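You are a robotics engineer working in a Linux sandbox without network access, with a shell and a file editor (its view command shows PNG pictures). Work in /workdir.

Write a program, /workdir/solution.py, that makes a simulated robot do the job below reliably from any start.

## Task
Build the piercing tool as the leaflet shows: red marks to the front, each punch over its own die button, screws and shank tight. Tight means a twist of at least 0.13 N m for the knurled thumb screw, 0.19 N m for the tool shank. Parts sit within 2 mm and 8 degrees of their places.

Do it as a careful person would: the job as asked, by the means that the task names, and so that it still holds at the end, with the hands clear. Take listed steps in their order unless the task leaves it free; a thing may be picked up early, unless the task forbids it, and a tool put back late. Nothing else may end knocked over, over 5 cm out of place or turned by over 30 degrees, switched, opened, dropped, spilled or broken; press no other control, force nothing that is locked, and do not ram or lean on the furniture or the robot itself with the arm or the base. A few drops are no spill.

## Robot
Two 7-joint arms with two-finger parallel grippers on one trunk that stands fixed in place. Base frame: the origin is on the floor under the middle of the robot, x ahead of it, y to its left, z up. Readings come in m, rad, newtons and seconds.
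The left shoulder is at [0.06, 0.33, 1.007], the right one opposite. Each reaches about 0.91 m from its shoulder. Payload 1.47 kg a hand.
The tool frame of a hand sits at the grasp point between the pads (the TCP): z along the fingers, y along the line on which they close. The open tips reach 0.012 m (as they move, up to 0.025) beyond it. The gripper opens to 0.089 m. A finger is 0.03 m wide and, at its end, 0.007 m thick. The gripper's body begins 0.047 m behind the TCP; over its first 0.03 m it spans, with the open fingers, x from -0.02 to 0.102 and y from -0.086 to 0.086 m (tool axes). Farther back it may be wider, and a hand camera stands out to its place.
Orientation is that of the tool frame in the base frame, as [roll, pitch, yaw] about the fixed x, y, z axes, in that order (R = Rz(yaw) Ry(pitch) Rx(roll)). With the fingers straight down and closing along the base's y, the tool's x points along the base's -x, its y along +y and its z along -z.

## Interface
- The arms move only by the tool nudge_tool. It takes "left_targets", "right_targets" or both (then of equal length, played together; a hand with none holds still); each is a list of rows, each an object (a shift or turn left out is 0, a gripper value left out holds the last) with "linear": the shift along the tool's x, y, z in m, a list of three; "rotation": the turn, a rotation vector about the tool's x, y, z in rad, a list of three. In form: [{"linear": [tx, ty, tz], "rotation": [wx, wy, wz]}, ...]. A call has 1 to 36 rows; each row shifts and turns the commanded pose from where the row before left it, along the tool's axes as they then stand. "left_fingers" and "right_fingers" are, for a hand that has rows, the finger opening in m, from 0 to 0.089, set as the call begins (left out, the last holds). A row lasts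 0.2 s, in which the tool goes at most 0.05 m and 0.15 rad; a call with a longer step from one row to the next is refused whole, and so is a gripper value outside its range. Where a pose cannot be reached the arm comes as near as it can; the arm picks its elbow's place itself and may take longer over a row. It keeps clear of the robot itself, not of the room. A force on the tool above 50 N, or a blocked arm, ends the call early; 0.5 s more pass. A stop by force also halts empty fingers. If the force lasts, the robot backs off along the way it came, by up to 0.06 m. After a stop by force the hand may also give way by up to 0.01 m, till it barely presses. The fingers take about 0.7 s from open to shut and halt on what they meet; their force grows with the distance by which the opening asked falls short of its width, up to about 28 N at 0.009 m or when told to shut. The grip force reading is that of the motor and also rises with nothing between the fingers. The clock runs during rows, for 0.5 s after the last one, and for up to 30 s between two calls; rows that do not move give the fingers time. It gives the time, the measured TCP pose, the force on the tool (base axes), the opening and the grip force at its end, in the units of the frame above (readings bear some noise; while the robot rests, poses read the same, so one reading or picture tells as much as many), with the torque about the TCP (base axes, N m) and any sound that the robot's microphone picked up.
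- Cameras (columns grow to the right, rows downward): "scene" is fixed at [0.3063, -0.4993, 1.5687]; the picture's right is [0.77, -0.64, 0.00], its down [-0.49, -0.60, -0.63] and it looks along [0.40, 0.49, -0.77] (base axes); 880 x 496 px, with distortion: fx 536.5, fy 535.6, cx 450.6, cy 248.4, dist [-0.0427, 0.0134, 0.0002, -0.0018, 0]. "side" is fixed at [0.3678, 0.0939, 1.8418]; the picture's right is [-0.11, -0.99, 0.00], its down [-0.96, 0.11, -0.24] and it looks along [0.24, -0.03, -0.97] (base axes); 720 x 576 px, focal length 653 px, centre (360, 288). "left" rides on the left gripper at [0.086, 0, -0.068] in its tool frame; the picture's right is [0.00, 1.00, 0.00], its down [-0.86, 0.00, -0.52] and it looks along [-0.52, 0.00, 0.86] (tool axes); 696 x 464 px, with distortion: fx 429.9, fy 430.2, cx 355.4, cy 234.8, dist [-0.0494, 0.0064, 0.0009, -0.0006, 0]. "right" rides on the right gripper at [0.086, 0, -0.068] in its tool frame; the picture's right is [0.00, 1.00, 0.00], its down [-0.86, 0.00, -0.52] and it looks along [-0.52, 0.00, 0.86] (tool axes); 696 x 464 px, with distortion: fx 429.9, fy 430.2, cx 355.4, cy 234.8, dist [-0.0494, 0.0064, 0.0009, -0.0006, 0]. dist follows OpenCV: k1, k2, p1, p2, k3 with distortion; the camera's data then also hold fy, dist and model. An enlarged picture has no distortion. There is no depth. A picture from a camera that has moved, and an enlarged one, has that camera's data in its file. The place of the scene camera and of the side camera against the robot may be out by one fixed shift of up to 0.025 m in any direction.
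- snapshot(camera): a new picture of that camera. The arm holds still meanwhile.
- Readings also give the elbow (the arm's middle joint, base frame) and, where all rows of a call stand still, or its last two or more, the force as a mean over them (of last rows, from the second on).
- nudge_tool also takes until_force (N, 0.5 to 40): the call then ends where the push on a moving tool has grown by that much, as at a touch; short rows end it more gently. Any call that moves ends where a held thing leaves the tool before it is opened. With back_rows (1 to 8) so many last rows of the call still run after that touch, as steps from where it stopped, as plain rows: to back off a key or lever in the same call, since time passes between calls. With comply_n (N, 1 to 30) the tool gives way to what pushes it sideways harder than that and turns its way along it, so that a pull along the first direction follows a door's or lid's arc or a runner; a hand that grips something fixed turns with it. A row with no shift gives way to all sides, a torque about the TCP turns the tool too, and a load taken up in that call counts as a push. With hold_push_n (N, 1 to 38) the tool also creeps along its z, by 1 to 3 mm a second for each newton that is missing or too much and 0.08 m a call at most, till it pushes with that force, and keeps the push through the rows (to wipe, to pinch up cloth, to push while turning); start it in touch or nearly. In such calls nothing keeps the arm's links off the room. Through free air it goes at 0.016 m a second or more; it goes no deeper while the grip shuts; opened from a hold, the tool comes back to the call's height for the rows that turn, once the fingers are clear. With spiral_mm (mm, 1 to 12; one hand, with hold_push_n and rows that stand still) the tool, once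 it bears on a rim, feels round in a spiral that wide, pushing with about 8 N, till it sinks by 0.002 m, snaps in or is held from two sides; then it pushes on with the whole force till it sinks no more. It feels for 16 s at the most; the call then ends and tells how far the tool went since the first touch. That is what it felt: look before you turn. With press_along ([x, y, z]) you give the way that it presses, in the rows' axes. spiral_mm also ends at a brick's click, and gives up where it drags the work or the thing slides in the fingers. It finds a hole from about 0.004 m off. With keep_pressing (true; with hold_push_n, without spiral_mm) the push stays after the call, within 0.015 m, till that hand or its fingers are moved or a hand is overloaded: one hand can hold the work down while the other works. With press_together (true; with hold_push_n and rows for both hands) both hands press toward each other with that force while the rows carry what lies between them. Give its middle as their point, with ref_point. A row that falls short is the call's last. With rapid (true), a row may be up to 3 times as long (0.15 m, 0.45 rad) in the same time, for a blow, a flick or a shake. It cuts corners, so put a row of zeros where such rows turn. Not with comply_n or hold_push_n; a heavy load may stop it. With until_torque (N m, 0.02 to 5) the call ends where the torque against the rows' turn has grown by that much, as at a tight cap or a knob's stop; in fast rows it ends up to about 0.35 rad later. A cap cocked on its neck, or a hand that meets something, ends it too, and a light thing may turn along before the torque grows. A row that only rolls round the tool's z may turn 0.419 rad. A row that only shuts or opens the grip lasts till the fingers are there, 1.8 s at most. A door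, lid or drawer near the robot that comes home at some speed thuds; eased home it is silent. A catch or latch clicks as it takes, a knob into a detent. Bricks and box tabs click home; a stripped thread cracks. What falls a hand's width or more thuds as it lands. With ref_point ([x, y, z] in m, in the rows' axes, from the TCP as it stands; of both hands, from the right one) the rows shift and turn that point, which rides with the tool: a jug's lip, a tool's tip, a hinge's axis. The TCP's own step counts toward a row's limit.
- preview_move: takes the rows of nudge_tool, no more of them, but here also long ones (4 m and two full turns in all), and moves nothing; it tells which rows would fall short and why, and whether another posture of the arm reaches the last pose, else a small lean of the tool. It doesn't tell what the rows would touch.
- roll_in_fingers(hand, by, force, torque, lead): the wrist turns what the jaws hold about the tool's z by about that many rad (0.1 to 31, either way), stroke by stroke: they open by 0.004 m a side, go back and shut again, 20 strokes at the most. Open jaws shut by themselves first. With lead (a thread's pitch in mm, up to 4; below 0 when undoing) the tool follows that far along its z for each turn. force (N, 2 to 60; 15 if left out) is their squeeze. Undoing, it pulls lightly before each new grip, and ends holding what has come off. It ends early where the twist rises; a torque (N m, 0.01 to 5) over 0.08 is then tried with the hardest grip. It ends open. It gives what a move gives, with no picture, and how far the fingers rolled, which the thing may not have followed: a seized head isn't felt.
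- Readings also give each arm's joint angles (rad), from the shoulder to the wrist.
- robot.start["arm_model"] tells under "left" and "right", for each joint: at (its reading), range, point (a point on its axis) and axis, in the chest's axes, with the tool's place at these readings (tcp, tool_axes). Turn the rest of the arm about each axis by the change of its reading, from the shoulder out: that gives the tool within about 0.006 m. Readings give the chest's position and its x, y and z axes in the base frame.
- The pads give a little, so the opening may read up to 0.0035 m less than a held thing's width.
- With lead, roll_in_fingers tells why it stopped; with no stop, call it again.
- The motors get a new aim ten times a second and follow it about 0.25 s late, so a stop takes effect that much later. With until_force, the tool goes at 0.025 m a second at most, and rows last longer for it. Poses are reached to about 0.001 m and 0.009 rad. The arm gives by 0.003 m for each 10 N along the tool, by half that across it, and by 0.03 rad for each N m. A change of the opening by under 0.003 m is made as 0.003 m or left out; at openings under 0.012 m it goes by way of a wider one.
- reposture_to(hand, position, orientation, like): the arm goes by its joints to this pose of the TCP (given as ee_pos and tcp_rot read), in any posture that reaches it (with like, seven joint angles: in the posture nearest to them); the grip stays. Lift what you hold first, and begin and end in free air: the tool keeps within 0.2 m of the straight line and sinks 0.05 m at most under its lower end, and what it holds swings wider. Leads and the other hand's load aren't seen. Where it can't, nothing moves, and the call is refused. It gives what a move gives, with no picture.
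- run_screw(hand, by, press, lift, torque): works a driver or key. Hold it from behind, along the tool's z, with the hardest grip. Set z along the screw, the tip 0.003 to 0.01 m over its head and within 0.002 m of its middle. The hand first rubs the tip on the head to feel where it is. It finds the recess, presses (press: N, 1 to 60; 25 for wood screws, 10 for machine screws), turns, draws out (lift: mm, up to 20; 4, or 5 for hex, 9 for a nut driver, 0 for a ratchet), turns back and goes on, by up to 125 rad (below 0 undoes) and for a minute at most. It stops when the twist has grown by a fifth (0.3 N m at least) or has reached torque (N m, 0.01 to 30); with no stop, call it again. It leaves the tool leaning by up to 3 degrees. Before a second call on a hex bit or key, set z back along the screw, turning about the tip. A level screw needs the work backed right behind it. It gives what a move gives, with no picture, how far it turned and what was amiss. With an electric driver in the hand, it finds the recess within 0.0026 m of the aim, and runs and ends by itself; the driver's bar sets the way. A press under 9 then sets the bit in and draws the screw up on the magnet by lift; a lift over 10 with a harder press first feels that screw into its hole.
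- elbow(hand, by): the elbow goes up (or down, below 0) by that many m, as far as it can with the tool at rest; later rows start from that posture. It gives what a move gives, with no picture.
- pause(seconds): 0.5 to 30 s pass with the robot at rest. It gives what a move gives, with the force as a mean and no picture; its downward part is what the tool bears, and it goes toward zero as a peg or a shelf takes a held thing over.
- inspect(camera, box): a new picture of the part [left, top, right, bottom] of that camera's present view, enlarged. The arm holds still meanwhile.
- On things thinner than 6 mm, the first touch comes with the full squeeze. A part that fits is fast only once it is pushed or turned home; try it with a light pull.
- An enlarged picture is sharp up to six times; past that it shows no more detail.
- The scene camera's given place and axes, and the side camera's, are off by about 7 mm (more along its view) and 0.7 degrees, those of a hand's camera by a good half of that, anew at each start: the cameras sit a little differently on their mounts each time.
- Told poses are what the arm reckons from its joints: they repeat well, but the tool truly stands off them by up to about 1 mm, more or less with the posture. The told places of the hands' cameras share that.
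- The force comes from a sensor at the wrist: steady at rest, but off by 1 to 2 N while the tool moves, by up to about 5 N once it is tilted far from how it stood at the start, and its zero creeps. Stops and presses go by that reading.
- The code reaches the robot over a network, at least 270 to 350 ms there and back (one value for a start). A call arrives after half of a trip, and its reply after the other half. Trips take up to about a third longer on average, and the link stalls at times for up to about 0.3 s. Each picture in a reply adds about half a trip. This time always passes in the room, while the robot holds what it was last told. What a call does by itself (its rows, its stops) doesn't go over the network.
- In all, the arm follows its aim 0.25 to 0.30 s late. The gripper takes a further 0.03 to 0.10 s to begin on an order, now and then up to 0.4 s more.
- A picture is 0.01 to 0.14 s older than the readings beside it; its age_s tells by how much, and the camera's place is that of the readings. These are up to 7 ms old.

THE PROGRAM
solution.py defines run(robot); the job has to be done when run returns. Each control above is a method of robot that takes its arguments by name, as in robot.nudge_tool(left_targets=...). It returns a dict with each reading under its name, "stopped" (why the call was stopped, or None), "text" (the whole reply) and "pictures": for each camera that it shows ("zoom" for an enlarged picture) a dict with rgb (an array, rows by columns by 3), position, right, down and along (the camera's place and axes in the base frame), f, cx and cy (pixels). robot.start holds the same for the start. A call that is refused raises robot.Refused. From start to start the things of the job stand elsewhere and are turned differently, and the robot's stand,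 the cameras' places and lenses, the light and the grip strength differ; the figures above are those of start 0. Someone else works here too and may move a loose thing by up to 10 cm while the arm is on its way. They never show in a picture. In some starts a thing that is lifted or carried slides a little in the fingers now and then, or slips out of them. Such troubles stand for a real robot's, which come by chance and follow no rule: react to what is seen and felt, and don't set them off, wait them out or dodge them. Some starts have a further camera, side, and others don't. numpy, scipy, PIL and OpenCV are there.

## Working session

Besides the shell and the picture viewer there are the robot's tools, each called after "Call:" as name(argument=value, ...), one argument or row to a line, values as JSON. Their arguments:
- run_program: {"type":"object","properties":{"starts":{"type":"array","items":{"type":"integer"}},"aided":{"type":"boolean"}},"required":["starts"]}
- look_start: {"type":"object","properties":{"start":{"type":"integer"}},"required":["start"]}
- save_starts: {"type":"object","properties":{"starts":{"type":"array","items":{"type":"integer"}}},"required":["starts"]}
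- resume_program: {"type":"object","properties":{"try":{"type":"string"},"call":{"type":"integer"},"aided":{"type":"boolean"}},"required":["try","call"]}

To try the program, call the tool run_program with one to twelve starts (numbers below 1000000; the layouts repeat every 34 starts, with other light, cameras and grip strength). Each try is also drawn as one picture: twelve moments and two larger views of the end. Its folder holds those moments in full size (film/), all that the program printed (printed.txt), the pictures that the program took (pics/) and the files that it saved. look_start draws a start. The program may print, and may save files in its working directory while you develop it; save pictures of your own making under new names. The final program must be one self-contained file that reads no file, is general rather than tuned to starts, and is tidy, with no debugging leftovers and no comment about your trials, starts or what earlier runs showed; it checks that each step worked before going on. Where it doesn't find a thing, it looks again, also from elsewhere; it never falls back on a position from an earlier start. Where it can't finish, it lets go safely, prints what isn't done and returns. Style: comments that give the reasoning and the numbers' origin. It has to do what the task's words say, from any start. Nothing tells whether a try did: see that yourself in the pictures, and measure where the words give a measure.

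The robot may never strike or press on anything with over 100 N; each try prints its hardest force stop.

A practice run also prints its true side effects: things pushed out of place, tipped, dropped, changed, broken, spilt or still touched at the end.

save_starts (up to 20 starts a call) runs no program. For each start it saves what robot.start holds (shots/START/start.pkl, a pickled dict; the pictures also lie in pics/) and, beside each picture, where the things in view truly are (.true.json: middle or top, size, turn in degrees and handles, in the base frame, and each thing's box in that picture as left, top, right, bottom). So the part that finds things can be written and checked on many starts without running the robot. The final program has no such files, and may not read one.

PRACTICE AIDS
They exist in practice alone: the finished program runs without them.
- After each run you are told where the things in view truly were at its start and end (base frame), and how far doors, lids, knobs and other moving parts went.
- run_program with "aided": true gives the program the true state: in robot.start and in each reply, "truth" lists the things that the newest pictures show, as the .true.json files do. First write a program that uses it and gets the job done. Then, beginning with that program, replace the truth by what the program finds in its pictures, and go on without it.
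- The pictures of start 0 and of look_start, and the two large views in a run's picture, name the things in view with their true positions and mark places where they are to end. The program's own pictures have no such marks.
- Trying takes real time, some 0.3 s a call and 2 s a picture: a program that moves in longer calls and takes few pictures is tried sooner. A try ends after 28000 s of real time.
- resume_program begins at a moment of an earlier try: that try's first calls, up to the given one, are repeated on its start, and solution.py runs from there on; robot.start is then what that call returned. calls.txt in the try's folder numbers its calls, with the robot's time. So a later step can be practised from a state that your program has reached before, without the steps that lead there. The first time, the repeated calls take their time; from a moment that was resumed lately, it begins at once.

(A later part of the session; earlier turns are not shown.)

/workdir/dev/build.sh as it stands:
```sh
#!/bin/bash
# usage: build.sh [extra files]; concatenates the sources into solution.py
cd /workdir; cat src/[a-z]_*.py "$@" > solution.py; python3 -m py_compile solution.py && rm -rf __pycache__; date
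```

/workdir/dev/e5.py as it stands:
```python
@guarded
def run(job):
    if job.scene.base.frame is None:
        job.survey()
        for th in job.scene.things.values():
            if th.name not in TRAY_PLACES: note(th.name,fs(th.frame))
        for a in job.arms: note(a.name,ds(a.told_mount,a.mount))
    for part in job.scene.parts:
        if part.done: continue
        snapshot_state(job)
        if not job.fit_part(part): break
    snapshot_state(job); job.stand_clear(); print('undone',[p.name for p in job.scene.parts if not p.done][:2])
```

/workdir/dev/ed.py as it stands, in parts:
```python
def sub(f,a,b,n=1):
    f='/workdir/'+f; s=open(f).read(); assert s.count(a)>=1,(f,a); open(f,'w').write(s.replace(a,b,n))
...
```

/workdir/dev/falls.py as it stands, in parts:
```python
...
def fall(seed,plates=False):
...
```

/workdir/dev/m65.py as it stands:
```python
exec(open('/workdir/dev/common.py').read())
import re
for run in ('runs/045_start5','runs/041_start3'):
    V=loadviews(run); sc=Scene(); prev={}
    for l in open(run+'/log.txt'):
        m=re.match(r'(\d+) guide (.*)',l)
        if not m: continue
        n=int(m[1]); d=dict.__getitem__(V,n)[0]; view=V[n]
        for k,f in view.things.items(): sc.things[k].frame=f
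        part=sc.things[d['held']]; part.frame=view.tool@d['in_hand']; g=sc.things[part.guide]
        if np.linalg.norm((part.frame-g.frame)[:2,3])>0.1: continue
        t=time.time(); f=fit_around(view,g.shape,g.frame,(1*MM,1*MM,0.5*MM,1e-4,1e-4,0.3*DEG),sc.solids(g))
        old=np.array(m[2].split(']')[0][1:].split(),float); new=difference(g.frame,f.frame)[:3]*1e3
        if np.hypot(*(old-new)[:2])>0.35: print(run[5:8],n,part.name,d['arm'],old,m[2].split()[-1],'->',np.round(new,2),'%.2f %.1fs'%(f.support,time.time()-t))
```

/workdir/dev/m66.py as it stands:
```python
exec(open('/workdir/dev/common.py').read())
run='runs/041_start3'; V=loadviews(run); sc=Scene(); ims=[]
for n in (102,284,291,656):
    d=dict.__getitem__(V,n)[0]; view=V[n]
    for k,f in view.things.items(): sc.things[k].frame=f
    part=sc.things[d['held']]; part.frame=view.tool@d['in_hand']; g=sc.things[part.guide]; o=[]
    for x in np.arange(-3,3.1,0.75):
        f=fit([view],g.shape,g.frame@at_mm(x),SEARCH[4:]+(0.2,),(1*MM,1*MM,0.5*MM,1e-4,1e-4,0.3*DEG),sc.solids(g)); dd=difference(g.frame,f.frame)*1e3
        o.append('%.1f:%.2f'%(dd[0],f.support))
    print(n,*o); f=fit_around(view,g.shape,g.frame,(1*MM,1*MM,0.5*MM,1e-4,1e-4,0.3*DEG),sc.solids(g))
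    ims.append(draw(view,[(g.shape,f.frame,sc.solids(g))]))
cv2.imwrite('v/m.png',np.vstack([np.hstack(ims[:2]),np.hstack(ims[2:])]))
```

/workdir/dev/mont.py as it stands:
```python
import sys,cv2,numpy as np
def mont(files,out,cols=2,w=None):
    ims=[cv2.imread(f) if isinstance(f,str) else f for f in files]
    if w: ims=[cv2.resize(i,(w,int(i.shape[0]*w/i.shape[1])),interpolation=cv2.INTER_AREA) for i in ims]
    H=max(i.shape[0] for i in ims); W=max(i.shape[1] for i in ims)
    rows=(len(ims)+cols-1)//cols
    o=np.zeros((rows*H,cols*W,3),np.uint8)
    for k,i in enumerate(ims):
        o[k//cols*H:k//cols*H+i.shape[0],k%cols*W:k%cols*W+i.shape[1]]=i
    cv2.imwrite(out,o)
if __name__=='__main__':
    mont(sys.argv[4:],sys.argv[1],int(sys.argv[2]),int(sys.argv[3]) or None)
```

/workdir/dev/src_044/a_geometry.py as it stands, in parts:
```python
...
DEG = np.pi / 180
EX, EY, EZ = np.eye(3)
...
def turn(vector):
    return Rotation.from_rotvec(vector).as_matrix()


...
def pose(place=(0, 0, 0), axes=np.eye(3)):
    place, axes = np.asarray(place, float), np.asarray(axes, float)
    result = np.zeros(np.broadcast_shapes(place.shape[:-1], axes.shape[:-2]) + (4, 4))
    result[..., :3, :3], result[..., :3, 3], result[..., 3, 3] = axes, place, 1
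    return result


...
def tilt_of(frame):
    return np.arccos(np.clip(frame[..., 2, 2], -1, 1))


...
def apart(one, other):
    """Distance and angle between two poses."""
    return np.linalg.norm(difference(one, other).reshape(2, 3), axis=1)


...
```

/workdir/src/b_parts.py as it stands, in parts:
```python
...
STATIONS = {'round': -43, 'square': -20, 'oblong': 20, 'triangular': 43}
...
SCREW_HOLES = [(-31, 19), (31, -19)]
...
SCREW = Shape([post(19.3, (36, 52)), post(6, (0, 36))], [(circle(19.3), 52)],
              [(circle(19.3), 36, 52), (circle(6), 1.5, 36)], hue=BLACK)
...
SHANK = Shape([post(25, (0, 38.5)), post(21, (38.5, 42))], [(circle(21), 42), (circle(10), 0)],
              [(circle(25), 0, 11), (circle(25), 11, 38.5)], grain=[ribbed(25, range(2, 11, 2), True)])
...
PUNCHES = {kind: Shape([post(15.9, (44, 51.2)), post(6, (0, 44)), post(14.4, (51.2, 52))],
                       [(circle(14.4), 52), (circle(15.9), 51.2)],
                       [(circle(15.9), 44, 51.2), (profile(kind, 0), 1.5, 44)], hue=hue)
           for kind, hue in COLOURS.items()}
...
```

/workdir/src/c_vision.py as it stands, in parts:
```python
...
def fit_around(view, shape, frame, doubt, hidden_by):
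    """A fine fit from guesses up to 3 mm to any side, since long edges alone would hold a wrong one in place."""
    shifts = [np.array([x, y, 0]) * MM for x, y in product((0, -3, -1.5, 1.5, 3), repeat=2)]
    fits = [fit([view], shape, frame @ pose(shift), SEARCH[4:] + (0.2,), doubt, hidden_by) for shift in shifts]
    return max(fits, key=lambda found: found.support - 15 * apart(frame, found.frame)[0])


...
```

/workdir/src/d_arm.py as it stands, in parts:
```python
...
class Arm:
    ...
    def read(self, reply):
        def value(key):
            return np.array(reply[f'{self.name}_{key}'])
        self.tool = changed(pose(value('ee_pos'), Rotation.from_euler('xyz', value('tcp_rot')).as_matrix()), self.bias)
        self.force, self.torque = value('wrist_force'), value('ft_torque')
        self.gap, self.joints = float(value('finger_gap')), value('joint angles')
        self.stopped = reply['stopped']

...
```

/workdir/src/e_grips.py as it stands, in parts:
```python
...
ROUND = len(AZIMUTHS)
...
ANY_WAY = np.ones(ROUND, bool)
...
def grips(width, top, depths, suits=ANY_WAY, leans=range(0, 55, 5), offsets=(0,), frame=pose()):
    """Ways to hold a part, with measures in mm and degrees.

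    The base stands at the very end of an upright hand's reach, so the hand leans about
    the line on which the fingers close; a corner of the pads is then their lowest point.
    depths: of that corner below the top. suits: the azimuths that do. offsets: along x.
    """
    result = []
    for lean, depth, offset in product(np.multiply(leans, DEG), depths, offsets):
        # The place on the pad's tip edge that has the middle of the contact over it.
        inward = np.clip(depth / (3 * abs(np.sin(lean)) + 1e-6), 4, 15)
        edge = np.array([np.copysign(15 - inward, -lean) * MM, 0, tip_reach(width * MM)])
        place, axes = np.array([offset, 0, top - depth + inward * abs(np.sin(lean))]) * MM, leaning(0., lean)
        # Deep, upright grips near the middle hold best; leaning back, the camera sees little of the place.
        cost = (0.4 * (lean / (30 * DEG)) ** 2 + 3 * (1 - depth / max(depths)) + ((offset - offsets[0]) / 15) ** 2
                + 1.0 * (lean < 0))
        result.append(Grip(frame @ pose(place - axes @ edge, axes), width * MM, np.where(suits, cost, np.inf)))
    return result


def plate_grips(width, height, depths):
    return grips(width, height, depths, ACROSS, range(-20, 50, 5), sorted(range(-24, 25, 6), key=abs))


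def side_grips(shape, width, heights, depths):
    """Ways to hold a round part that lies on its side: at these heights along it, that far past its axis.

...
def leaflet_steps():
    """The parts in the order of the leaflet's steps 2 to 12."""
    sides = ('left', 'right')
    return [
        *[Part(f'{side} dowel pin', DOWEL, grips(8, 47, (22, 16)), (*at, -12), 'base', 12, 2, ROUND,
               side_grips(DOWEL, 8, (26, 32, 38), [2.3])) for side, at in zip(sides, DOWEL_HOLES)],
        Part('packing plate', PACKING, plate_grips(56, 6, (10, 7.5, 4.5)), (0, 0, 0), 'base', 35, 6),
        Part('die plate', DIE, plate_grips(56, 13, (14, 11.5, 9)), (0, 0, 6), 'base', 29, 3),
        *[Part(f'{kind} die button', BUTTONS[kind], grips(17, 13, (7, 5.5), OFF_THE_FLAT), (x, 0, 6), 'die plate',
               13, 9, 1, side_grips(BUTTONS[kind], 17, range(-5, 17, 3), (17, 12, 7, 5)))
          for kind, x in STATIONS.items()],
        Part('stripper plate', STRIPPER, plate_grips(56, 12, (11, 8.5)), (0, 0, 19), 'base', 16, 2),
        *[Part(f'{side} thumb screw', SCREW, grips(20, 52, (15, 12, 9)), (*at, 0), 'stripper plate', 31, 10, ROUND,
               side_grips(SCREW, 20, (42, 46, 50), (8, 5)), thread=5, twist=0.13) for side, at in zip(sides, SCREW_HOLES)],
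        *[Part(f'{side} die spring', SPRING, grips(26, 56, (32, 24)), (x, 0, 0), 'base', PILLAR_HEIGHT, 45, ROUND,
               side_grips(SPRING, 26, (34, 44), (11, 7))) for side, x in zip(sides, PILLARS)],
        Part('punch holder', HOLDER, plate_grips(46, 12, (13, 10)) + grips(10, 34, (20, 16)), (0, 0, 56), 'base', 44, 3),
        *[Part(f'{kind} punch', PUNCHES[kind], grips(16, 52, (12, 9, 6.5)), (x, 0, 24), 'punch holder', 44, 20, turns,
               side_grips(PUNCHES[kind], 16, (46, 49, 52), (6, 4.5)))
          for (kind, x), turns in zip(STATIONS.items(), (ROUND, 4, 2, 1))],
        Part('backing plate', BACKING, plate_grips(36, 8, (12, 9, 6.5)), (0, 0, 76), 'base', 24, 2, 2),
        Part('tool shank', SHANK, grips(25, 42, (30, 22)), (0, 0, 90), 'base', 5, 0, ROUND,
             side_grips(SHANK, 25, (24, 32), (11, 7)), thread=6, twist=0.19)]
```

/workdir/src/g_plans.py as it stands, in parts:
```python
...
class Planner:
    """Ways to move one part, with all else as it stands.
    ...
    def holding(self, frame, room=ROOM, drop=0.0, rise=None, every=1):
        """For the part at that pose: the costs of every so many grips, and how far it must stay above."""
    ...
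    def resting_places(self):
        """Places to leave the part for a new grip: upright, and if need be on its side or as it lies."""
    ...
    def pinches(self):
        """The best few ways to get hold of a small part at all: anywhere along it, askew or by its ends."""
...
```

```bash
cd /workdir && export OMP_NUM_THREADS=1 && python3 dev/m66.py && cat dev/common.py
```

```text
102 -3.0:0.56 -2.2:0.55 -1.4:0.61 -0.7:0.64 0.0:0.68 0.9:0.82 1.5:0.79 2.3:0.77 3.0:0.79
284 -2.8:0.77 -2.5:0.80 -1.1:0.80 -0.7:0.80 -0.0:0.79 1.1:0.84 1.6:0.89 1.7:0.88 1.9:0.87
291 -3.0:0.86 -2.2:0.85 -1.5:0.89 -0.7:0.89 0.0:0.86 0.8:0.87 1.5:0.87 2.3:0.85 3.0:0.90
656 -3.0:0.76 -2.3:0.76 -1.3:0.80 -0.5:0.85 -0.4:0.85 0.8:0.80 1.2:0.78 2.3:0.77 2.9:0.77
import sys,glob,pickle,json,os,time
src=''.join(open(f).read() for f in sorted(glob.glob('/workdir/src/[a-z]_*.py')))
exec(compile(src,'solution_src','exec'))
sys.path.insert(0,'/workdir/dev')
from mont import mont
np.set_printoptions(precision=3,suppress=True,linewidth=160)
def campose(p):
    u,_,vt=np.linalg.svd(np.stack([p['right'],p['down'],p['along']],1)); return pose(p['position'],u@vt)
def draw(view,items,scale=1):
    im=view.rgb[...,::-1].astype(np.uint8).copy()
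    if scale!=1: im=cv2.resize(im,None,fx=scale,fy=scale,interpolation=cv2.INTER_CUBIC)
    for it in items:
        shape,frame=it[:2]; hid=it[2] if len(it)>2 else ()
        pts,ac,f,w,_=measure_edges(view,shape,frame,0.4*MM,list(hid)+(view.fingers if shape is not PADS else []))
        if len(pts)==0: continue
        for p,ww in zip(view.project(pts),w):
            q=((p+0.5)*scale-0.5)*16
            cv2.circle(im,(int(q[0]),int(q[1])),14,(0,int(255*min(1,ww*2)),int(255*max(0,1-ww*2))),-1,cv2.LINE_AA,4)
    return im
def loadpics(run):
    out=[]
    for f in sorted(glob.glob(run+'/pics/*.png')):
        p=json.load(open(f[:-4]+'.json')); p['rgb']=cv2.imread(f)[...,::-1].copy(); p['file']=os.path.basename(f); out.append(p)
    return out
def asview(d):
    v=View.__new__(View); v.__dict__.update(d); return v
def rectify(v,frame,xr,yr,ppm=4,grid=10,gamma=1):
    xs=np.arange(xr[0],xr[1],1/ppm); ys=np.arange(yr[1],yr[0],-1/ppm)
    X,Y=np.meshgrid(xs,ys); P=carry(frame,np.stack([X,Y,0*X],-1)*MM)
    im=(255*(sample(v.rgb,v.project(P))/255)**gamma)[...,::-1].astype(np.uint8).copy(); o=im.copy()
    for x in range(int(np.ceil(xr[0]/grid))*grid,int(xr[1]),grid):
        u=int((x-xr[0])*ppm); cv2.line(o,(u,0),(u,9999),(0,255,255) if x else (0,0,255),1)
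    for y in range(int(np.ceil(yr[0]/grid))*grid,int(yr[1]),grid):
        u=int((yr[1]-y)*ppm); cv2.line(o,(0,u),(9999,u),(0,255,255) if y else (0,0,255),1)
    im=cv2.addWeighted(im,0.78,o,0.22,0)
    for x in range(int(np.ceil(xr[0]/grid/2))*grid*2,int(xr[1]),2*grid): cv2.putText(im,str(x),(int((x-xr[0])*ppm),12),0,0.4,(0,0,255),1)
    for y in range(int(np.ceil(yr[0]/grid/2))*grid*2,int(yr[1]),2*grid): cv2.putText(im,str(y),(0,int((yr[1]-y)*ppm)),0,0.4,(0,0,255),1)
    return im
def loadlog(run):
    log,truth=pickle.load(open(run+'/log.pkl','rb')); out=[]; mounts={}
    for name,tag,d in log:
        v=asview(d); v.rgb=v.rgb.astype(np.float32); v.tone=np.log(cv2.GaussianBlur(v.rgb,(0,0),0.8)+25); v.fingers=[q.moved(v.tool) for q in finger_solids(v.gap)]
        v.told=v.mount.copy(); v.mount=mounts.setdefault(name,v.mount.copy()); v.arm=name; v.tag=tag; out.append(v)
    return out,truth
def fs(f): return '%s yaw %.2f tilt %.2f'%(np.round(f[:3,3]*1e3,1),yaw_of(f)/DEG,tilt_of(f)/DEG)
def ds(a,b):
    d=inverse(a)@b; return '%s %s'%(np.round(d[:3,3]*1e3,2),np.round(turn_vector(d[:3,:3])/DEG,2))
def load_job(run,n):
    g=dict(globals()); import io,builtins,base64,zlib
    h=open('/workdir/dev/h.py').read().replace("open('trace.txt','w')","sys.stdout").replace("open('log.txt','w')","sys.stdout")
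    exec(compile(h,'h','exec'),globals())
    globals()['STATE']=base64.b64encode(zlib.compress(open(f'{run}/state_{n:04d}.pkl','rb').read()))
    class R: start={}; Refused=Exception
    return make_job(R())
def loadviews(run):
    """Views of a harness run by call number, with .things (frames known at that time)."""
    vs=pickle.load(open(run+'/views.pkl','rb')); files=sorted(glob.glob(run+'/pics/*.png'),key=lambda f:int(os.path.basename(f).split('_')[0]))
    files=[f for f in files if not os.path.basename(f).startswith('000')][-len(vs):]
    class L(dict):
        def __getitem__(s,n):
            d,f=dict.__getitem__(s,n); p=json.load(open(f[:-4]+'.json')); p['rgb']=cv2.imread(f)[...,::-1].copy()
            v=View(p,d['tool'],d['mount'],d['gap']); v.things=d['things']; v.arm=d['arm']; assert abs(v.focal[0]-d['focal'][0])<1,(f,n); return v
    return L({d['n']:(d,f) for d,f in zip(vs,files)})
def survey_views(run):
    """(first views, {arm: (wide, close)}) of a survey, with trimmed tool poses and the told mounts."""
    V=loadviews(run); ns=sorted(V); vs=[V[n] for n in ns]; raw=[dict.__getitem__(V,n)[0] for n in ns]
    st=pickle.load(open(sorted(glob.glob(run+'/state_*.pkl'))[0],'rb')); arms={a['name']:a for a in st['arms']}
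    first=[v for v in vs if v.things['base'] is None]; out={}; k=len(first)
    for name,nw in (('right',len(MAP_SPOTS['right'])),('left',len(MAP_SPOTS['left']))):
        mine=vs[k:k+nw+4]; mount=mine[0].mount.copy()
        for v,d in zip(mine,raw[k:]):
            v.tool=v.tool@d['told']@inverse(arms[name]['told_mount']); v.mount=mount
        out[name]=(mine[:nw],mine[nw:]); k+=nw+4
    return first,out
```

```bash
cd /workdir && export OMP_NUM_THREADS=1 && python3 - <<'E'
exec(open('dev/ed.py').read())
sub('src/c_vision.py','''    return max(fits, key=lambda found: found.support - 15 * apart(frame, found.frame)[0])
''','''    # Support varies by about 0.05 by chance, and only more than that counts against the first guess.
    return max(fits, key=lambda found: found.support + 0.05 * (found is fits[0]) - 15 * apart(frame, found.frame)[0])
''')
E
python3 dev/m65.py
```

```text
045 726 left thumb screw left [0.18 1.39 0.52] 0.49 -> [ 0.94 -0.15  0.11] 0.76 1.0s
045 730 left thumb screw left [0.94 1.89 0.34] 0.54 -> [ 0.98  0.03 -0.04] 0.69 1.0s
045 739 left thumb screw left [1.25 1.9  0.17] 0.57 -> [ 1.26 -0.01 -0.09] 0.73 1.0s
045 1010 round punch right [-0.59 -0.67 -0.04] 0.32 -> [-2.4  -0.87 -0.1 ] 0.62 0.9s
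045 1122 square punch right [-0.35 -0.59  0.  ] 0.31 -> [-3.12 -0.52 -0.09] 0.60 0.9s
045 1127 square punch right [-0.35 -0.68 -0.03] 0.38 -> [-2.95 -0.93 -0.01] 0.59 1.0s
045 1133 square punch right [-0.31 -0.81 -0.01] 0.41 -> [-2.98 -0.96 -0.03] 0.60 0.9s
045 1300 oblong punch right [-0.82 -0.4  -0.05] 0.5 -> [-2.77 -0.25 -0.13] 0.86 0.9s
045 1305 oblong punch right [-1.86 -0.42 -0.03] 0.59 -> [-2.5  -0.37 -0.21] 0.76 0.9s
045 1541 backing plate right [-0.85  0.34 -0.92] 0.92 -> [-0.41  0.22 -0.11] 0.89 0.8s
045 1545 backing plate right [-0.67  0.09 -0.68] 0.89 -> [-0.29  0.06 -0.09] 0.92 0.9s
045 1592 tool shank right [-1.24 -0.24 -0.66] 0.83 -> [-1.7  -0.21  0.06] 0.83 0.9s
041 102 packing plate left [ 0.33  0.53 -0.19] 0.79 -> [ 1.35  0.58 -0.2 ] 0.81 0.8s
041 131 die plate left [-0.45  0.31 -0.58] 0.9 -> [ 0.06  0.31 -0.53] 0.90 0.8s
041 239 triangular die button left [ 1.17  0.68 -0.23] 0.7 -> [0.81 0.44 0.14] 0.70 1.0s
041 275 stripper plate left [-0.12  0.55  0.03] 0.72 -> [1.46 0.52 0.06] 0.86 0.8s
041 284 stripper plate left [-0.02  0.4   0.09] 0.79 -> [ 1.62  0.39 -0.15] 0.89 0.8s
041 650 punch holder left [ 0.77  0.53 -0.01] 0.85 -> [-0.36  0.52 -0.02] 0.85 0.8s
041 656 punch holder left [ 0.84  0.52 -0.03] 0.8 -> [-0.38  0.51 -0.03] 0.85 0.8s
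```

```bash
cd /workdir && export OMP_NUM_THREADS=1 && cat dev/dryall.sh && timeout 560 dev/dryall.sh 2>&1 | tail -40; cat dev/m50.py
```

```text
#!/bin/bash
# usage: dryall.sh [options]; dry runs on all seen layouts, two at a time
cd /workdir; export OMP_NUM_THREADS=1 OPENBLAS_NUM_THREADS=1
python3 dev/dry.py 0 2 4 6 8 10 12 14 16 "$@" > /tmp/dryA.txt 2>&1 &
python3 dev/dry.py 1 3 5 7 9 11 13 15 "$@" > /tmp/dryB.txt 2>&1; wait
cat /tmp/dryA.txt /tmp/dryB.txt | grep -v "^[a-z ]*: " | uniq
Traceback (most recent call last):
  File "/workdir/dev/dry.py", line 103, in <module>
    if s.isdigit(): dry(int(s),'v' in sys.argv)
                    ~~~^^^^^^^^^^^^^^^^^^^^^^^^
  File "/workdir/dev/dry.py", line 96, in dry
    if not job.fit_part(part): break
           ~~~~~~~~~~~~^^^^^^
  File "solution_src", line 2282, in fit_part
  File "solution_src", line 2241, in advance
  File "solution_src", line 2116, in insert
TypeError: dry.<locals>.<lambda>() takes 2 positional arguments but 3 were given
Traceback (most recent call last):
  File "/workdir/dev/dry.py", line 103, in <module>
    if s.isdigit(): dry(int(s),'v' in sys.argv)
                    ~~~^^^^^^^^^^^^^^^^^^^^^^^^
  File "/workdir/dev/dry.py", line 96, in dry
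    if not job.fit_part(part): break
           ~~~~~~~~~~~~^^^^^^
  File "solution_src", line 2282, in fit_part
  File "solution_src", line 2241, in advance
  File "solution_src", line 2116, in insert
TypeError: dry.<locals>.<lambda>() takes 2 positional arguments but 3 were given
"""Follow plans through to the seat, assuming each move does what it should."""
exec(open('/workdir/dev/falls.py').read())
a,b=int(sys.argv[1]),int(sys.argv[2]); plates='p' in sys.argv; ok=0
for seed in (range(a,b) if 'l' not in sys.argv else map(int,sys.argv[sys.argv.index('l')+1:])):
    job,part,s=fall(seed,plates); t0=time.time(); chain=['%.0f'%(tilt_of(part.frame)/DEG)]; m=part.middle; f0=part.frame
    for k in range(6):
        try: plan=job.plan(part)
        except Trouble as e: chain.append('FAIL'); break
        part.frame=plan.end if isinstance(plan,Push) else plan.place.frame
        g=None if isinstance(plan,Push) else plan.place.guide
        chain.append('%s%.0f>%s'%(type(plan).__name__[0],plan.cost,g.name[:4] if g else '%.0f'%(tilt_of(part.frame)/DEG)))
        if g and g.name==part.guide: ok+=1; break
    else: chain.append('FAIL')
    if chain[-1]=='FAIL':
        part.frame=f0; im=topview(job,part); cv2.putText(im,'%d %s'%(seed,part.name),(4,24),0,0.8,(0,255,255),2); cv2.imwrite('v/f%03d.png'%seed,im)
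    if chain[-1]=='FAIL' or 'v' in sys.argv: print(seed,s,part.name,np.round(m*1e3),'%.0fs'%(time.time()-t0),*chain,flush=True)
print('ok',ok,'of',b-a)
```

```bash
cd /workdir && export OMP_NUM_THREADS=1 && sed -n 60,103p dev/dry.py; cat dev/falls.py
```

```text
    def reposture_to(s,hand,position,orientation,like):
        s.cmd[hand]=pose(position,Rotation.from_euler('xyz',orientation).as_matrix()); s.ik(hand,s.cmd[hand],(0.3,)*6+(1,)*6,np.array(like,float))
        return s.reply('reposture',4)
def dry(s,verbose=False):
    t0=time.time()
    ref=load_job('runs/028_start1',33)
    r=Fake(pickle.load(open(f'/workdir/shots/{s}/start.pkl','rb'))); job=Job(r); r.bind(job); sc=job.scene; true_scene(sc,s)
    for a in job.arms: a.read(r.reply('x',0)); a.aim=a.tool; a.straighten(); a.fence=sc.base.frame[1,3]+FENCE
    out=[]
    def note(*a,**k):
        if a[0] in('no route','TROUBLE') or verbose and a[0] in sc.things or a[0] in sc.things and (float(a[1].split()[1 if 'PUSH' in a[1] or 'FETCH' in a[1] else 0])>6): out.append(' '.join(map(str,a))[:150])
    globals()['note']=note
    job.sight=lambda *a:None; job.line_up=lambda part,plan:plan.place.frame; job.measure_held=lambda *a:None; job.locate=lambda part,*a:part.frame
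    Arm.look=lambda *a,**k:None
    take=job.take
    def take2(part,plan): r.width=plan.width; take(part,plan)
    job.take=take2
    def find(part):
        arm=min(job.arms,key=lambda arm:np.linalg.norm(part.middle-arm.shoulder)-0.04*(arm is job.arm))
        job.view_from(arm,np.r_[part.middle[:2],sc.table],0.33)
        for aside,lean in ((-0.07,31),(0.07,31),(0,55)): job.view_from(arm,part.middle+aside*EY,0.25 if part.is_plate else 0.2,0,lean)
    job.find=find
    def tighten(part):
        seat=shifted(sc.seat_of(part).frame,-EZ*part.thread); st=Planner(job.arms,sc,part).stroke(seat); arm=st.arm; part.frame=seat
        job.reach_for(part,arm,st.tool,st.width+2*ROOM); q0=arm.joints
        for k in range(12):
            for a,b in ((0,st.angle),(st.angle,0)): arm.follow([pose(seat[:3,3],turn(-x*EZ)@seat[:3,:3])@st.tool for x in a+(b-a)*eased(st.angle/0.145)])
        if verbose: out.append('stroke %s %.0f %s %s'%(arm.name,st.angle/DEG,q0,arm.joints))
        job.withdraw(arm,0.03)
    job.tighten=tighten
    def square_up(part):
        arm,tool=Planner(job.arms,sc,part).touch(); was=job.arm.aim; job.travel(arm,part.frame@tool,0.025); arm.move(part.frame@tool); arm.lift(0.02)
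        if verbose: out.append('touch %s %s'%(arm.name,np.round(apart(was,arm.aim)[1]/DEG)))
    job.square_up=square_up
    for part in sc.parts:
        if FIND: find(part)
        if not job.fit_part(part): break
        if FIND: find(part)
    job.stand_clear()
    print(s,'done' if all(p.done for p in sc.parts) else 'FAILED','t %.0f'%r.t,r.calls,'ymax',r.ymax-job.left.fence,r.bad[-2:],'cpu %.0f'%(time.time()-t0)); print(*['    '+o for o in out[:40 if verbose else 12]],sep='\n',flush=True)
FIND='find' in sys.argv
if __name__=='__main__':
    for s in sys.argv[1:]:
        if s.isdigit(): dry(int(s),'v' in sys.argv)
"""Random resting poses of dropped parts on the true layouts."""
exec(open('/workdir/dev/dry.py').read().split("def dry(")[0])
load_job('runs/028_start1',33)
def note(*a,**k): pass
JOBS={}
def staged(s,k):
    if s not in JOBS:
        r=Fake(pickle.load(open(f'/workdir/shots/{s}/start.pkl','rb'))); job=Job(r); r.bind(job); true_scene(job.scene,s)
        JOBS[s]=job,{n:t.frame.copy() for n,t in job.scene.things.items()}
    job,frames=JOBS[s]; sc=job.scene; r=job.robot; job.held=None
    for n,f in frames.items(): sc.things[n].frame=f.copy()
    for a in job.arms: a.load=None; a.tried=[]; a.read(r.reply('x',0)); a.aim=a.tool; a.straighten(); a.fence=sc.base.frame[1,3]+FENCE
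    for i,p in enumerate(sc.parts):
        p.done=p.seated=i<k; p.fallen=False; p.on_tray=i>=k and not p.is_plate; p.ghosts=[]
        if i<k: p.frame=shifted(sc.seat_of(p).frame,-EZ*p.thread)
    return job,sc.parts[k]
def fall(seed,plates=False):
    rng=np.random.default_rng(seed); s=int(rng.integers(17))
    ks=[i for i,p in enumerate(leaflet_steps_cached) if p.is_plate==plates]; job,part=staged(s,int(rng.choice(ks))); sc=job.scene
    a,b=part.middle[:2],sc.seat_of(part).frame[:2,3]; rel=sc.relief(part)
    while True:
        p=a+(b-a)*np.clip(rng.uniform(-0.25,1.3),0,1); way=rng.normal(size=2)*rng.choice([0.025,0.06],p=[0.7,0.3])
        yaw=rng.uniform(0,2*np.pi)
        tilt,roll=(0,0) if plates else part.rests[rng.integers(len(part.rests))] if part.shape.lines and rng.random()<0.3 else (rng.choice([0,180]),0) if part.shape.lines else part.rests[-1] if 'u' not in sys.argv or part.reversible else (180,0)
        if plates: yaw=yaw_of(part.frame)+wrap(-np.pi/2-yaw_of(part.frame))*rng.random()+rng.normal()*0.3
        post_=at_mm(yaw=yaw)@part.posture(tilt,roll); pts=part.shape.skin
        for share in np.arange(1,0.3,-0.03):
            f=shifted(post_,np.r_[p+share*way,0]); f=shifted(f,EZ*rel.rise(f,pts,0))
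            w=carry(f,pts); low=w[:,2].min(); cells=((w[:,:2]-rel.CORNER)/MM).astype(int); under=rel.widened[0][cells[:,0],cells[:,1]]
            if (under>low-1.5*MM).mean()>(0.5 if plates else 0.8) and sc.is_on_table(carry(f,part.shape.middle)):
                part.frame=f; part.fallen=tilt>0; part.on_tray=False; return job,part,s
leaflet_steps_cached=leaflet_steps()
def topview(job,part,extra=()):
    rel=job.scene.relief(); h=rel.widened[0]; im=np.clip((h-0.74)*2200+40,0,255).astype(np.uint8); im=cv2.cvtColor(im,cv2.COLOR_GRAY2BGR)
    for pts,col in [(carry(part.frame,part.shape.skin),(0,0,255))]+list(extra):
        for c in ((pts[:,:2]-rel.CORNER)/MM).astype(int): cv2.circle(im,(int(c[1]),int(c[0])),1,col,-1)
    y=int((job.scene.base.frame[1,3]+0.75)*1000); lo=y-520 if not part.is_plate else y-200
    return im[230:680,lo:lo+720][::-1,::-1].copy()
```

```bash
cd /workdir && export OMP_NUM_THREADS=1 && sed -i 's/job.line_up=lambda part,plan:plan.place.frame/job.line_up=lambda part,plan,*a:plan.place.frame/' dev/dry.py && timeout 560 dev/dryall.sh 2>&1 | tail -50 | cut -c1-170
```

```text
    stripper plate  16.7 l az180 l45 at [ 4  0 14] w56 d0.0 spare 6 324 tw 80 71 to [576 280 757] y-135
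8 done t 1093 {'x': 2, 'reposture': 5, 'nudge': 387, 'elbow': 15} ymax [-0.24 -0.2 ] [] cpu 23
    no route [ 2.4  -0.7  -2.1   2.4   0.18 -0.27 -1.  ] [703.1 166.6 887.9] yaw 40.00 tilt 135.00
    stripper plate PUSH 34.6 l az-90 l53 at [ 77 -25  15] w0 d0.0 spare 21 34 tw 27 6 to [862 309 739] y146
    stripper plate PUSH 17.5 l az-56 l45 at [82 -4 14] w0 d0.0 spare 30 38 tw 6 0 to [848 278 739] y132
    stripper plate  8.7 l az0 l40 at [ 8  0 13] w56 d0.0 spare 30 302 tw -65 -75 to [556 420 757] y150
10 done t 1050 {'x': 2, 'reposture': 3, 'nudge': 375, 'elbow': 18} ymax [-0.19 -0.14] [] cpu 20
    packing plate  6.1 l az0 l10 at [12  0  4] w56 d4.6 spare 190 39 tw 117 72 to [711  80 761] y0
    punch holder PUSH 16.3 l az-85 l63 at [-35  27  15] w0 d0.0 spare 77 32 tw 7 7 to [897 429 739] y-173
    punch holder  7.4 l az-70 l45 at [ 1 -4 25] w10 d0.0 spare 31 181 tw -36 57 to [596 -80 739] y90
12 done t 964 {'x': 2, 'reposture': 3, 'nudge': 364, 'elbow': 7} ymax [-0.12 -0.14] [] cpu 19
    packing plate  7.3 l az0 l15 at [21  0  5] w56 d0.0 spare 134 27 tw 108 69 to [711  30 761] y0
    die plate  6.4 l az0 l10 at [-6  0  7] w56 d2.4 spare 51 28 tw 106 69 to [711  30 767] y0
    stripper plate PUSH 14.1 l az102 l17 at [28 56  3] w0 d0.0 spare 34 78 tw -8 -9 to [757 282 753] y-35
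    stripper plate  9.9 l az0 l10 at [6 0 6] w56 d0.0 spare 33 23 tw 120 68 to [711  30 780] y0
14 done t 973 {'x': 2, 'reposture': 2, 'nudge': 364, 'elbow': 15} ymax [-0.12 -0.13] [] cpu 15
    packing plate  9.1 l az0 l15 at [23  0  2] w56 d2.7 spare 197 26 tw 108 69 to [711  30 761] y0
    stripper plate  8.0 l az0 l10 at [6 0 4] w56 d0.2 spare 33 23 tw 103 68 to [711  30 780] y0
    punch holder  6.5 l az-70 l20 at [ 0  0 19] w10 d0.0 spare 52 151 tw -26 56 to [686 250 739] y105
16 done t 973 {'x': 2, 'reposture': 3, 'nudge': 364, 'elbow': 9} ymax [-0.14 -0.16] [] cpu 15
    die plate  11.4 l az180 l5 at [0 0 3] w56 d0.0 spare 156 240 tw -94 59 to [556 300 757] y-150
1 done t 962 {'x': 2, 'reposture': 2, 'nudge': 364, 'elbow': 10} ymax [-0.17 -0.16] [] cpu 15
    packing plate  6.4 l az0 l20 at [29  0  1] w56 d5.3 spare 183 32 tw 89 71 to [711  30 761] y0
    die plate PUSH 15.0 l az-15 l20 at [ 84 -12   2] w0 d0.0 spare 52 94 tw 20 21 to [682 203 739] y78
3 done t 952 {'x': 2, 'reposture': 2, 'nudge': 362, 'elbow': 10} ymax [-0.12 -0.12] [] cpu 14
    packing plate  6.2 l az0 l20 at [25  0  4] w56 d6.0 spare 233 33 tw 94 71 to [711  30 761] y0
    stripper plate  13.6 l az180 l20 at [-16   0   6] w56 d0.0 spare 28 262 tw 71 -69 to [556 330 757] y-30
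5 done t 958 {'x': 2, 'reposture': 3, 'nudge': 364, 'elbow': 6} ymax [-0.11 -0.14] [] cpu 16
    packing plate  6.5 l az0 l15 at [21  0  5] w56 d0.0 spare 183 27 tw 97 69 to [711  30 761] y0
    punch holder PUSH 21.0 l az98 l70 at [ 35 -26  18] w0 d0.0 spare 75 31 tw 6 6 to [924 412 739] y5
7 done t 969 {'x': 2, 'reposture': 2, 'nudge': 366, 'elbow': 9} ymax [-0.11 -0.17] [] cpu 16
    packing plate  6.2 l az0 l20 at [25  0  4] w56 d6.0 spare 198 33 tw 93 71 to [711  30 761] y0
    stripper plate  10.1 l az180 l15 at [-4  0  7] w56 d0.0 spare 54 227 tw 5 68 to [586 340 757] y-150
9 done t 1039 {'x': 2, 'reposture': 3, 'nudge': 396, 'elbow': 16} ymax [-0.11 -0.16] [] cpu 23
    packing plate  15.0 l az180 l0 at [0 0 2] w56 d0.0 spare 121 203 tw -84 -44 to [566 200 739] y-60
    packing plate  6.8 r az180 l20 at [-28   0   7] w56 d3.0 spare 48 29 tw 19 -70 to [711 -20 761] y0
    die plate  15.1 l az180 l25 at [-11   0   8] w56 d0.0 spare 37 266 tw -93 -57 to [566 200 739] y-60
    stripper plate PUSH 15.6 l az95 l35 at [ 42  71 -13] w0 d0.0 spare 29 109 tw -11 -12 to [784 284 762] y-55
    stripper plate  9.5 l az180 l30 at [-8  0 11] w56 d0.0 spare 56 298 tw -44 -43 to [566 200 739] y-75
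11 done t 1004 {'x': 2, 'reposture': 2, 'nudge': 375, 'elbow': 17} ymax [-0.13 -0.13] [] cpu 21
    packing plate  9.9 l az0 l10 at [12  0  4] w56 d4.6 spare 164 22 tw 114 68 to [711  30 761] y0
    stripper plate PUSH 17.4 l az104 l56 at [-22  58  17] w0 d0.0 spare 49 103 tw -72 -77 to [769 382 765] y86
    punch holder  6.9 l az-100 l25 at [ 0  0 20] w10 d0.0 spare 43 185 tw -4 67 to [636 170 739] y120
13 done t 1018 {'x': 2, 'reposture': 3, 'nudge': 361, 'elbow': 15} ymax [-0.22 -0.2 ] [] cpu 14
    stripper plate  14.5 l az180 l40 at [-13   0  11] w56 d0.0 spare 13 142 tw -94 -109 to [596 420 757] y15
15 done t 991 {'x': 2, 'reposture': 3, 'nudge': 374, 'elbow': 16} ymax [-0.14 -0.16] [] cpu 16
    packing plate  15.1 l az180 l0 at [0 0 2] w56 d0.0 spare 243 203 tw -90 -44 to [566 200 739] y-60
    packing plate  6.7 r az180 l20 at [-28   0   7] w56 d3.0 spare 48 29 tw 19 -70 to [711 -20 761] y0
    die plate PUSH 16.0 l az-66 l35 at [ 82 -31   5] w0 d0.0 spare 57 49 tw -7 -16 to [779 169 739] y113
    die plate  10.3 l az0 l25 at [31  0 10] w56 d2.0 spare 48 20 tw -43 69 to [711 -20 767] y0
```

```bash
cd /workdir && export OMP_NUM_THREADS=1 && cat > dev/m67.py <<'E'
exec(open('/workdir/dev/falls.py').read())
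for seed in range(200,216):
    job,part,s=fall(seed,False)
    if tilt_of(part.frame)<170*DEG or part.shape.lines: continue
    P=Planner(job.arms,job.scene,part); places=list(P.resting_places())
    taking=P.holding(part.frame)[0]
    pin=P.pinches()
    print(seed,part.name,np.round(part.middle*1e3),'taking',(P.costs+taking).min(),'places',[(int(tilt_of(p.frame)/DEG)) for p in places][::12],len(pin),[(round(c,1),round(w*1e3)) for c,a,t,w in pin[:3]])
E
python3 dev/m67.py u
```

```text
201 tool shank [ 686. -130.  760.] taking inf places [0, 180, 180, 179, 180, 89, 89, 89, 89] 30 [(np.float64(1.9), 24), (np.float64(2.1), 24), (np.float64(2.2), 24)]
203 square punch [694. -97. 765.] taking inf places [0, 179, 179, 179, 179, 85, 85, 85, 85] 30 [(np.float64(1.7), 6), (np.float64(1.7), 6), (np.float64(1.7), 6)]
205 triangular punch [ 689. -295.  789.] taking inf places [0, 180, 180, 179, 180, 85, 85, 85, 85] 30 [(np.float64(1.2), 14), (np.float64(1.2), 14), (np.float64(1.2), 14)]
206 oblong punch [ 737. -173.  789.] taking inf places [0, 180, 180, 179, 180, 85, 85, 85, 85] 30 [(np.float64(1.2), 14), (np.float64(1.2), 14), (np.float64(1.2), 14)]
208 tool shank [634. -36. 760.] taking 1.9652505870028134 places [0, 180, 180, 179, 180, 89, 89, 89, 89] 30 [(np.float64(1.3), 24), (np.float64(1.3), 24), (np.float64(1.3), 24)]
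210 round punch [713. 167. 855.] taking inf places [0, 180, 180, 179, 180, 85, 85, 85, 85] 30 [(np.float64(1.2), 14), (np.float64(1.3), 14), (np.float64(1.3), 14)]
211 left thumb screw [ 689. -137.  789.] taking inf places [0, 180, 180, 179, 180, 89, 89, 89, 89] 30 [(np.float64(1.9), 18), (np.float64(1.9), 18), (np.float64(2.0), 18)]
215 triangular punch [ 676. -347.  789.] taking inf places [0, 179, 179, 179, 179, 85, 85, 85, 85] 30 [(np.float64(1.2), 14), (np.float64(1.2), 14), (np.float64(1.2), 14)]
```

```bash
cd /workdir && export OMP_NUM_THREADS=1 && python3 - <<'E'
exec(open('dev/ed.py').read())
f='src/e_grips.py'
sub(f,'''    return result


# ---------------------------------------------------------------- the job's parts''','''    return result


def end_grips(width):
    """Ways to hold a part that stands on its head, from which the hand can turn far enough to lay it down."""
    return grips(width, 0, (26, 18), leans=(-40, -35, -30, 50, 55, 60), frame=pose(axes=turn(np.pi * EX)))


# ---------------------------------------------------------------- the job's parts''')
sub(f,'''side_grips(SCREW, 20, (42, 46, 50), (8, 5)), thread=5, twist=0.13) for side, at in zip(sides, SCREW_HOLES)],''',
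'''side_grips(SCREW, 20, (42, 46, 50), (8, 5)) + end_grips(6), thread=5, twist=0.13)
          for side, at in zip(sides, SCREW_HOLES)],''')
sub(f,'''               side_grips(PUNCHES[kind], 16, (46, 49, 52), (6, 4.5)))
          for (kind, x), turns in zip(STATIONS.items(), (ROUND, 4, 2, 1))],''',
'''               side_grips(PUNCHES[kind], 16, (46, 49, 52), (6, 4.5)) + end_grips(stem))
          for (kind, x), turns, stem in zip(STATIONS.items(), (ROUND, 4, 2, 1), (10, 9, 6, 9))],''')
sub(f,'''side_grips(SHANK, 25, (24, 32), (11, 7)), thread=6''','''side_grips(SHANK, 25, (24, 32), (11, 7)) + end_grips(25), thread=6''')
E
(python3 dev/m50.py 200 216 v u > /tmp/a.txt 2>&1 &  python3 dev/m50.py 216 232 v u > /tmp/b.txt 2>&1; wait); cat /tmp/a.txt /tmp/b.txt
```

```text
200 0 right die spring [ 693. -143.  776.] 4s 90 F10>90 C2>base
201 5 tool shank [ 686. -130.  760.] 3s 180 C11>90 C1>base
202 3 triangular die button [ 593. -177.  770.] 1s 0 C11>0 C4>die 
203 5 square punch [694. -97. 765.] 5s 180 FAIL
204 12 left die spring [ 794. -293.  776.] 1s 90 C7>base
205 9 triangular punch [ 689. -295.  789.] 6s 180 FAIL
206 9 oblong punch [ 737. -173.  789.] 5s 180 FAIL
207 1 oblong die button [ 652. -160.  770.] 1s 0 F10>0 C2>die 
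208 15 tool shank [634. -36. 760.] 3s 180 C9>90 C1>base
209 11 oblong die button [ 621. -102.  746.] 0s 0 C1>die 
210 4 round punch [713. 167. 855.] 5s 180 FAIL
211 2 left thumb screw [ 689. -137.  789.] 3s 180 C14>90 C4>stri
212 0 left die spring [ 786. -101.  752.] 1s 90 C10>90 C3>base
213 2 right die spring [ 779. -159.  776.] 0s 90 C3>base
214 0 right dowel pin [726.   2. 765.] 1s 90 C14>90 C4>base
215 14 triangular punch [ 676. -347.  789.] 6s 180 FAIL
ok 11 of 16
216 16 triangular punch [729. -18. 855.] 5s 180 FAIL
217 12 oblong punch [667. -19. 787.] 4s 180 FAIL
218 9 tool shank [ 709. -323.  784.] 3s 180 C8>90 C1>base
219 2 round punch [702. -18. 855.] 5s 180 FAIL
220 13 triangular punch [ 645. -245.  789.] 7s 180 FAIL
221 6 left thumb screw [ 701. -257.  789.] 3s 180 C12>90 C4>stri
222 6 triangular die button [ 763. -167.  770.] 1s 0 C14>0 C5>die 
223 5 triangular punch [ 626. -201.  789.] 6s 180 FAIL
224 14 left die spring [ 685. -217.  776.] 0s 90 C5>base
225 14 right die spring [ 867. -211.  752.] 0s 90 C5>base
226 15 round punch [665. -35. 787.] 3s 180 C22>85 C6>punc
227 6 right thumb screw [680. -81. 765.] 3s 180 C12>90 C4>stri
228 11 right die spring [ 644. -272.  776.] 4s 90 F10>90 C3>base
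229 9 triangular punch [713. -56. 855.] 5s 180 FAIL
230 10 left dowel pin [675.  13. 765.] 1s 90 C14>90 C4>base
231 3 left die spring [720.  18. 805.] 3s 90 F10>90 C2>base
ok 10 of 16
```

```bash
cd /workdir && export OMP_NUM_THREADS=1 && python3 - <<'E'
exec(open('dev/ed.py').read())
f='src/e_grips.py'
sub(f,'''    return grips(width, 0, (26, 18), leans=(-40, -35, -30, 50, 55, 60), frame=pose(axes=turn(np.pi * EX)))
''','''    return grips(width, 0, [24], ANY_WAY, (-40, -35, -30, 50, 55, 60), (0, -5, 5), pose(axes=turn(np.pi * EX)))
''')
E
(python3 dev/m50.py 200 216 v u l 203 205 206 210 211 215 216 201 > /tmp/a.txt 2>&1 &  python3 dev/m50.py 216 232 v u l 217 219 220 223 226 229 221 > /tmp/b.txt 2>&1; wait); cat /tmp/a.txt /tmp/b.txt
```

```text
203 5 square punch [694. -97. 765.] 2s 180 C17>85 C9>punc
205 9 triangular punch [ 689. -295.  789.] 5s 180 FAIL
206 9 oblong punch [ 737. -173.  789.] 6s 180 C26>180 C19>85 C10>punc
210 4 round punch [713. 167. 855.] 3s 180 C15>85 C6>punc
211 2 left thumb screw [ 689. -137.  789.] 3s 180 C13>90 C4>stri
215 14 triangular punch [ 676. -347.  789.] 7s 180 FAIL
216 16 triangular punch [729. -18. 855.] 6s 180 C33>180 C25>85 C16>tray C2>punc
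201 5 tool shank [ 686. -130.  760.] 6s 180 C21>180 C8>90 C1>base
ok 6 of 16
217 12 oblong punch [667. -19. 787.] 4s 180 C22>85 C10>punc
219 2 round punch [702. -18. 855.] 3s 180 C15>85 C6>punc
220 13 triangular punch [ 645. -245.  789.] 7s 180 FAIL
223 5 triangular punch [ 626. -201.  789.] 4s 180 C24>85 C15>tray C2>punc
226 15 round punch [665. -35. 787.] 3s 180 C15>85 C6>punc
229 9 triangular punch [713. -56. 855.] 5s 180 FAIL
221 6 left thumb screw [ 701. -257.  789.] 3s 180 C12>90 C4>stri
ok 5 of 16
```

```bash
cd /workdir && cp -r src dev/src_046 && dev/build.sh dev/h.py dev/e5.py
```

```text
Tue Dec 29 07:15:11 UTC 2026
```

Call:
run_program(
  starts=[9],
  aided=true,
)

```text
start 9: the program ran to its end; ended at 1918 s after 882 calls; force stops 0; side effects: none; picture: runs/046_start9/film.png
truly, at the start (base frame, m): packing plate middle [0.663, 0.326, 0.761], turned -96.0 degrees; die plate middle [0.749, 0.317, 0.764], turned -96.0 degrees; stripper plate middle [0.818, 0.277, 0.763], turned -95.0 degrees; punch holder middle [0.741, 0.125, 0.762], turned 180.0 degrees; backing plate middle [0.562, 0.032, 0.762], turned -88.0 degrees; round die button middle [0.588, -0.182, 0.77], turned -95.0 degrees; round punch middle [0.647, -0.187, 0.772], turned -95.0 degrees; square die button middle [0.584, -0.232, 0.77], turned -95.0 degrees; square punch middle [0.643, -0.237, 0.772], turned -95.0 degrees; oblong die button middle [0.58, -0.282, 0.77], turned -95.0 degrees; oblong punch middle [0.639, -0.287, 0.772], turned -95.0 degrees; triangular die button middle [0.576, -0.332, 0.77], turned -95.0 degrees; triangular punch middle [0.635, -0.337, 0.772], turned -95.0 degrees; dowel pin middle [0.702, -0.192, 0.769], turned -95.0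 degrees; die spring middle [0.762, -0.197, 0.792], turned -95.0 degrees; dowel pin middle [0.698, -0.242, 0.769], turned -95.0 degrees
truly, at the end (base frame, m): packing plate middle [0.711, -0.02, 0.765], turned -90.0 degrees; die plate middle [0.712, -0.02, 0.774], turned -90.0 degrees; stripper plate middle [0.712, -0.02, 0.787], turned -90.0 degrees; punch holder middle [0.711, -0.02, 0.835], turned -90.0 degrees; backing plate middle [0.711, -0.02, 0.842], turned -90.0 degrees; round die button middle [0.713, 0.023, 0.774], turned -84.0 degrees; round punch middle [0.711, 0.023, 0.812], turned -30.0 degrees; square die button middle [0.713, 0.0, 0.774], turned -90.0 degrees; square punch middle [0.711, 0.0, 0.812], turned -92.0 degrees; oblong die button middle [0.712, -0.04, 0.774], turned -93.0 degrees; oblong punch middle [0.711, -0.04, 0.812], turned -84.0 degrees; triangular die button middle [0.712, -0.063, 0.774], turned -90.0 degrees; triangular punch middle [0.711, -0.063, 0.812], turned -90.0 degrees; dowel pin middle [0.692, 0.011, 0.774], turned -89.0 degrees; die spring middle [0.712, 0.058, 0.79], turned -82.0 degrees; dowel pin middle [0.73, -0.069, 0.773], turned -146.0 degrees
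punch holder: it cannot be made out between the fingers
punch holder: it cannot be made out between the fingers
undone []
```

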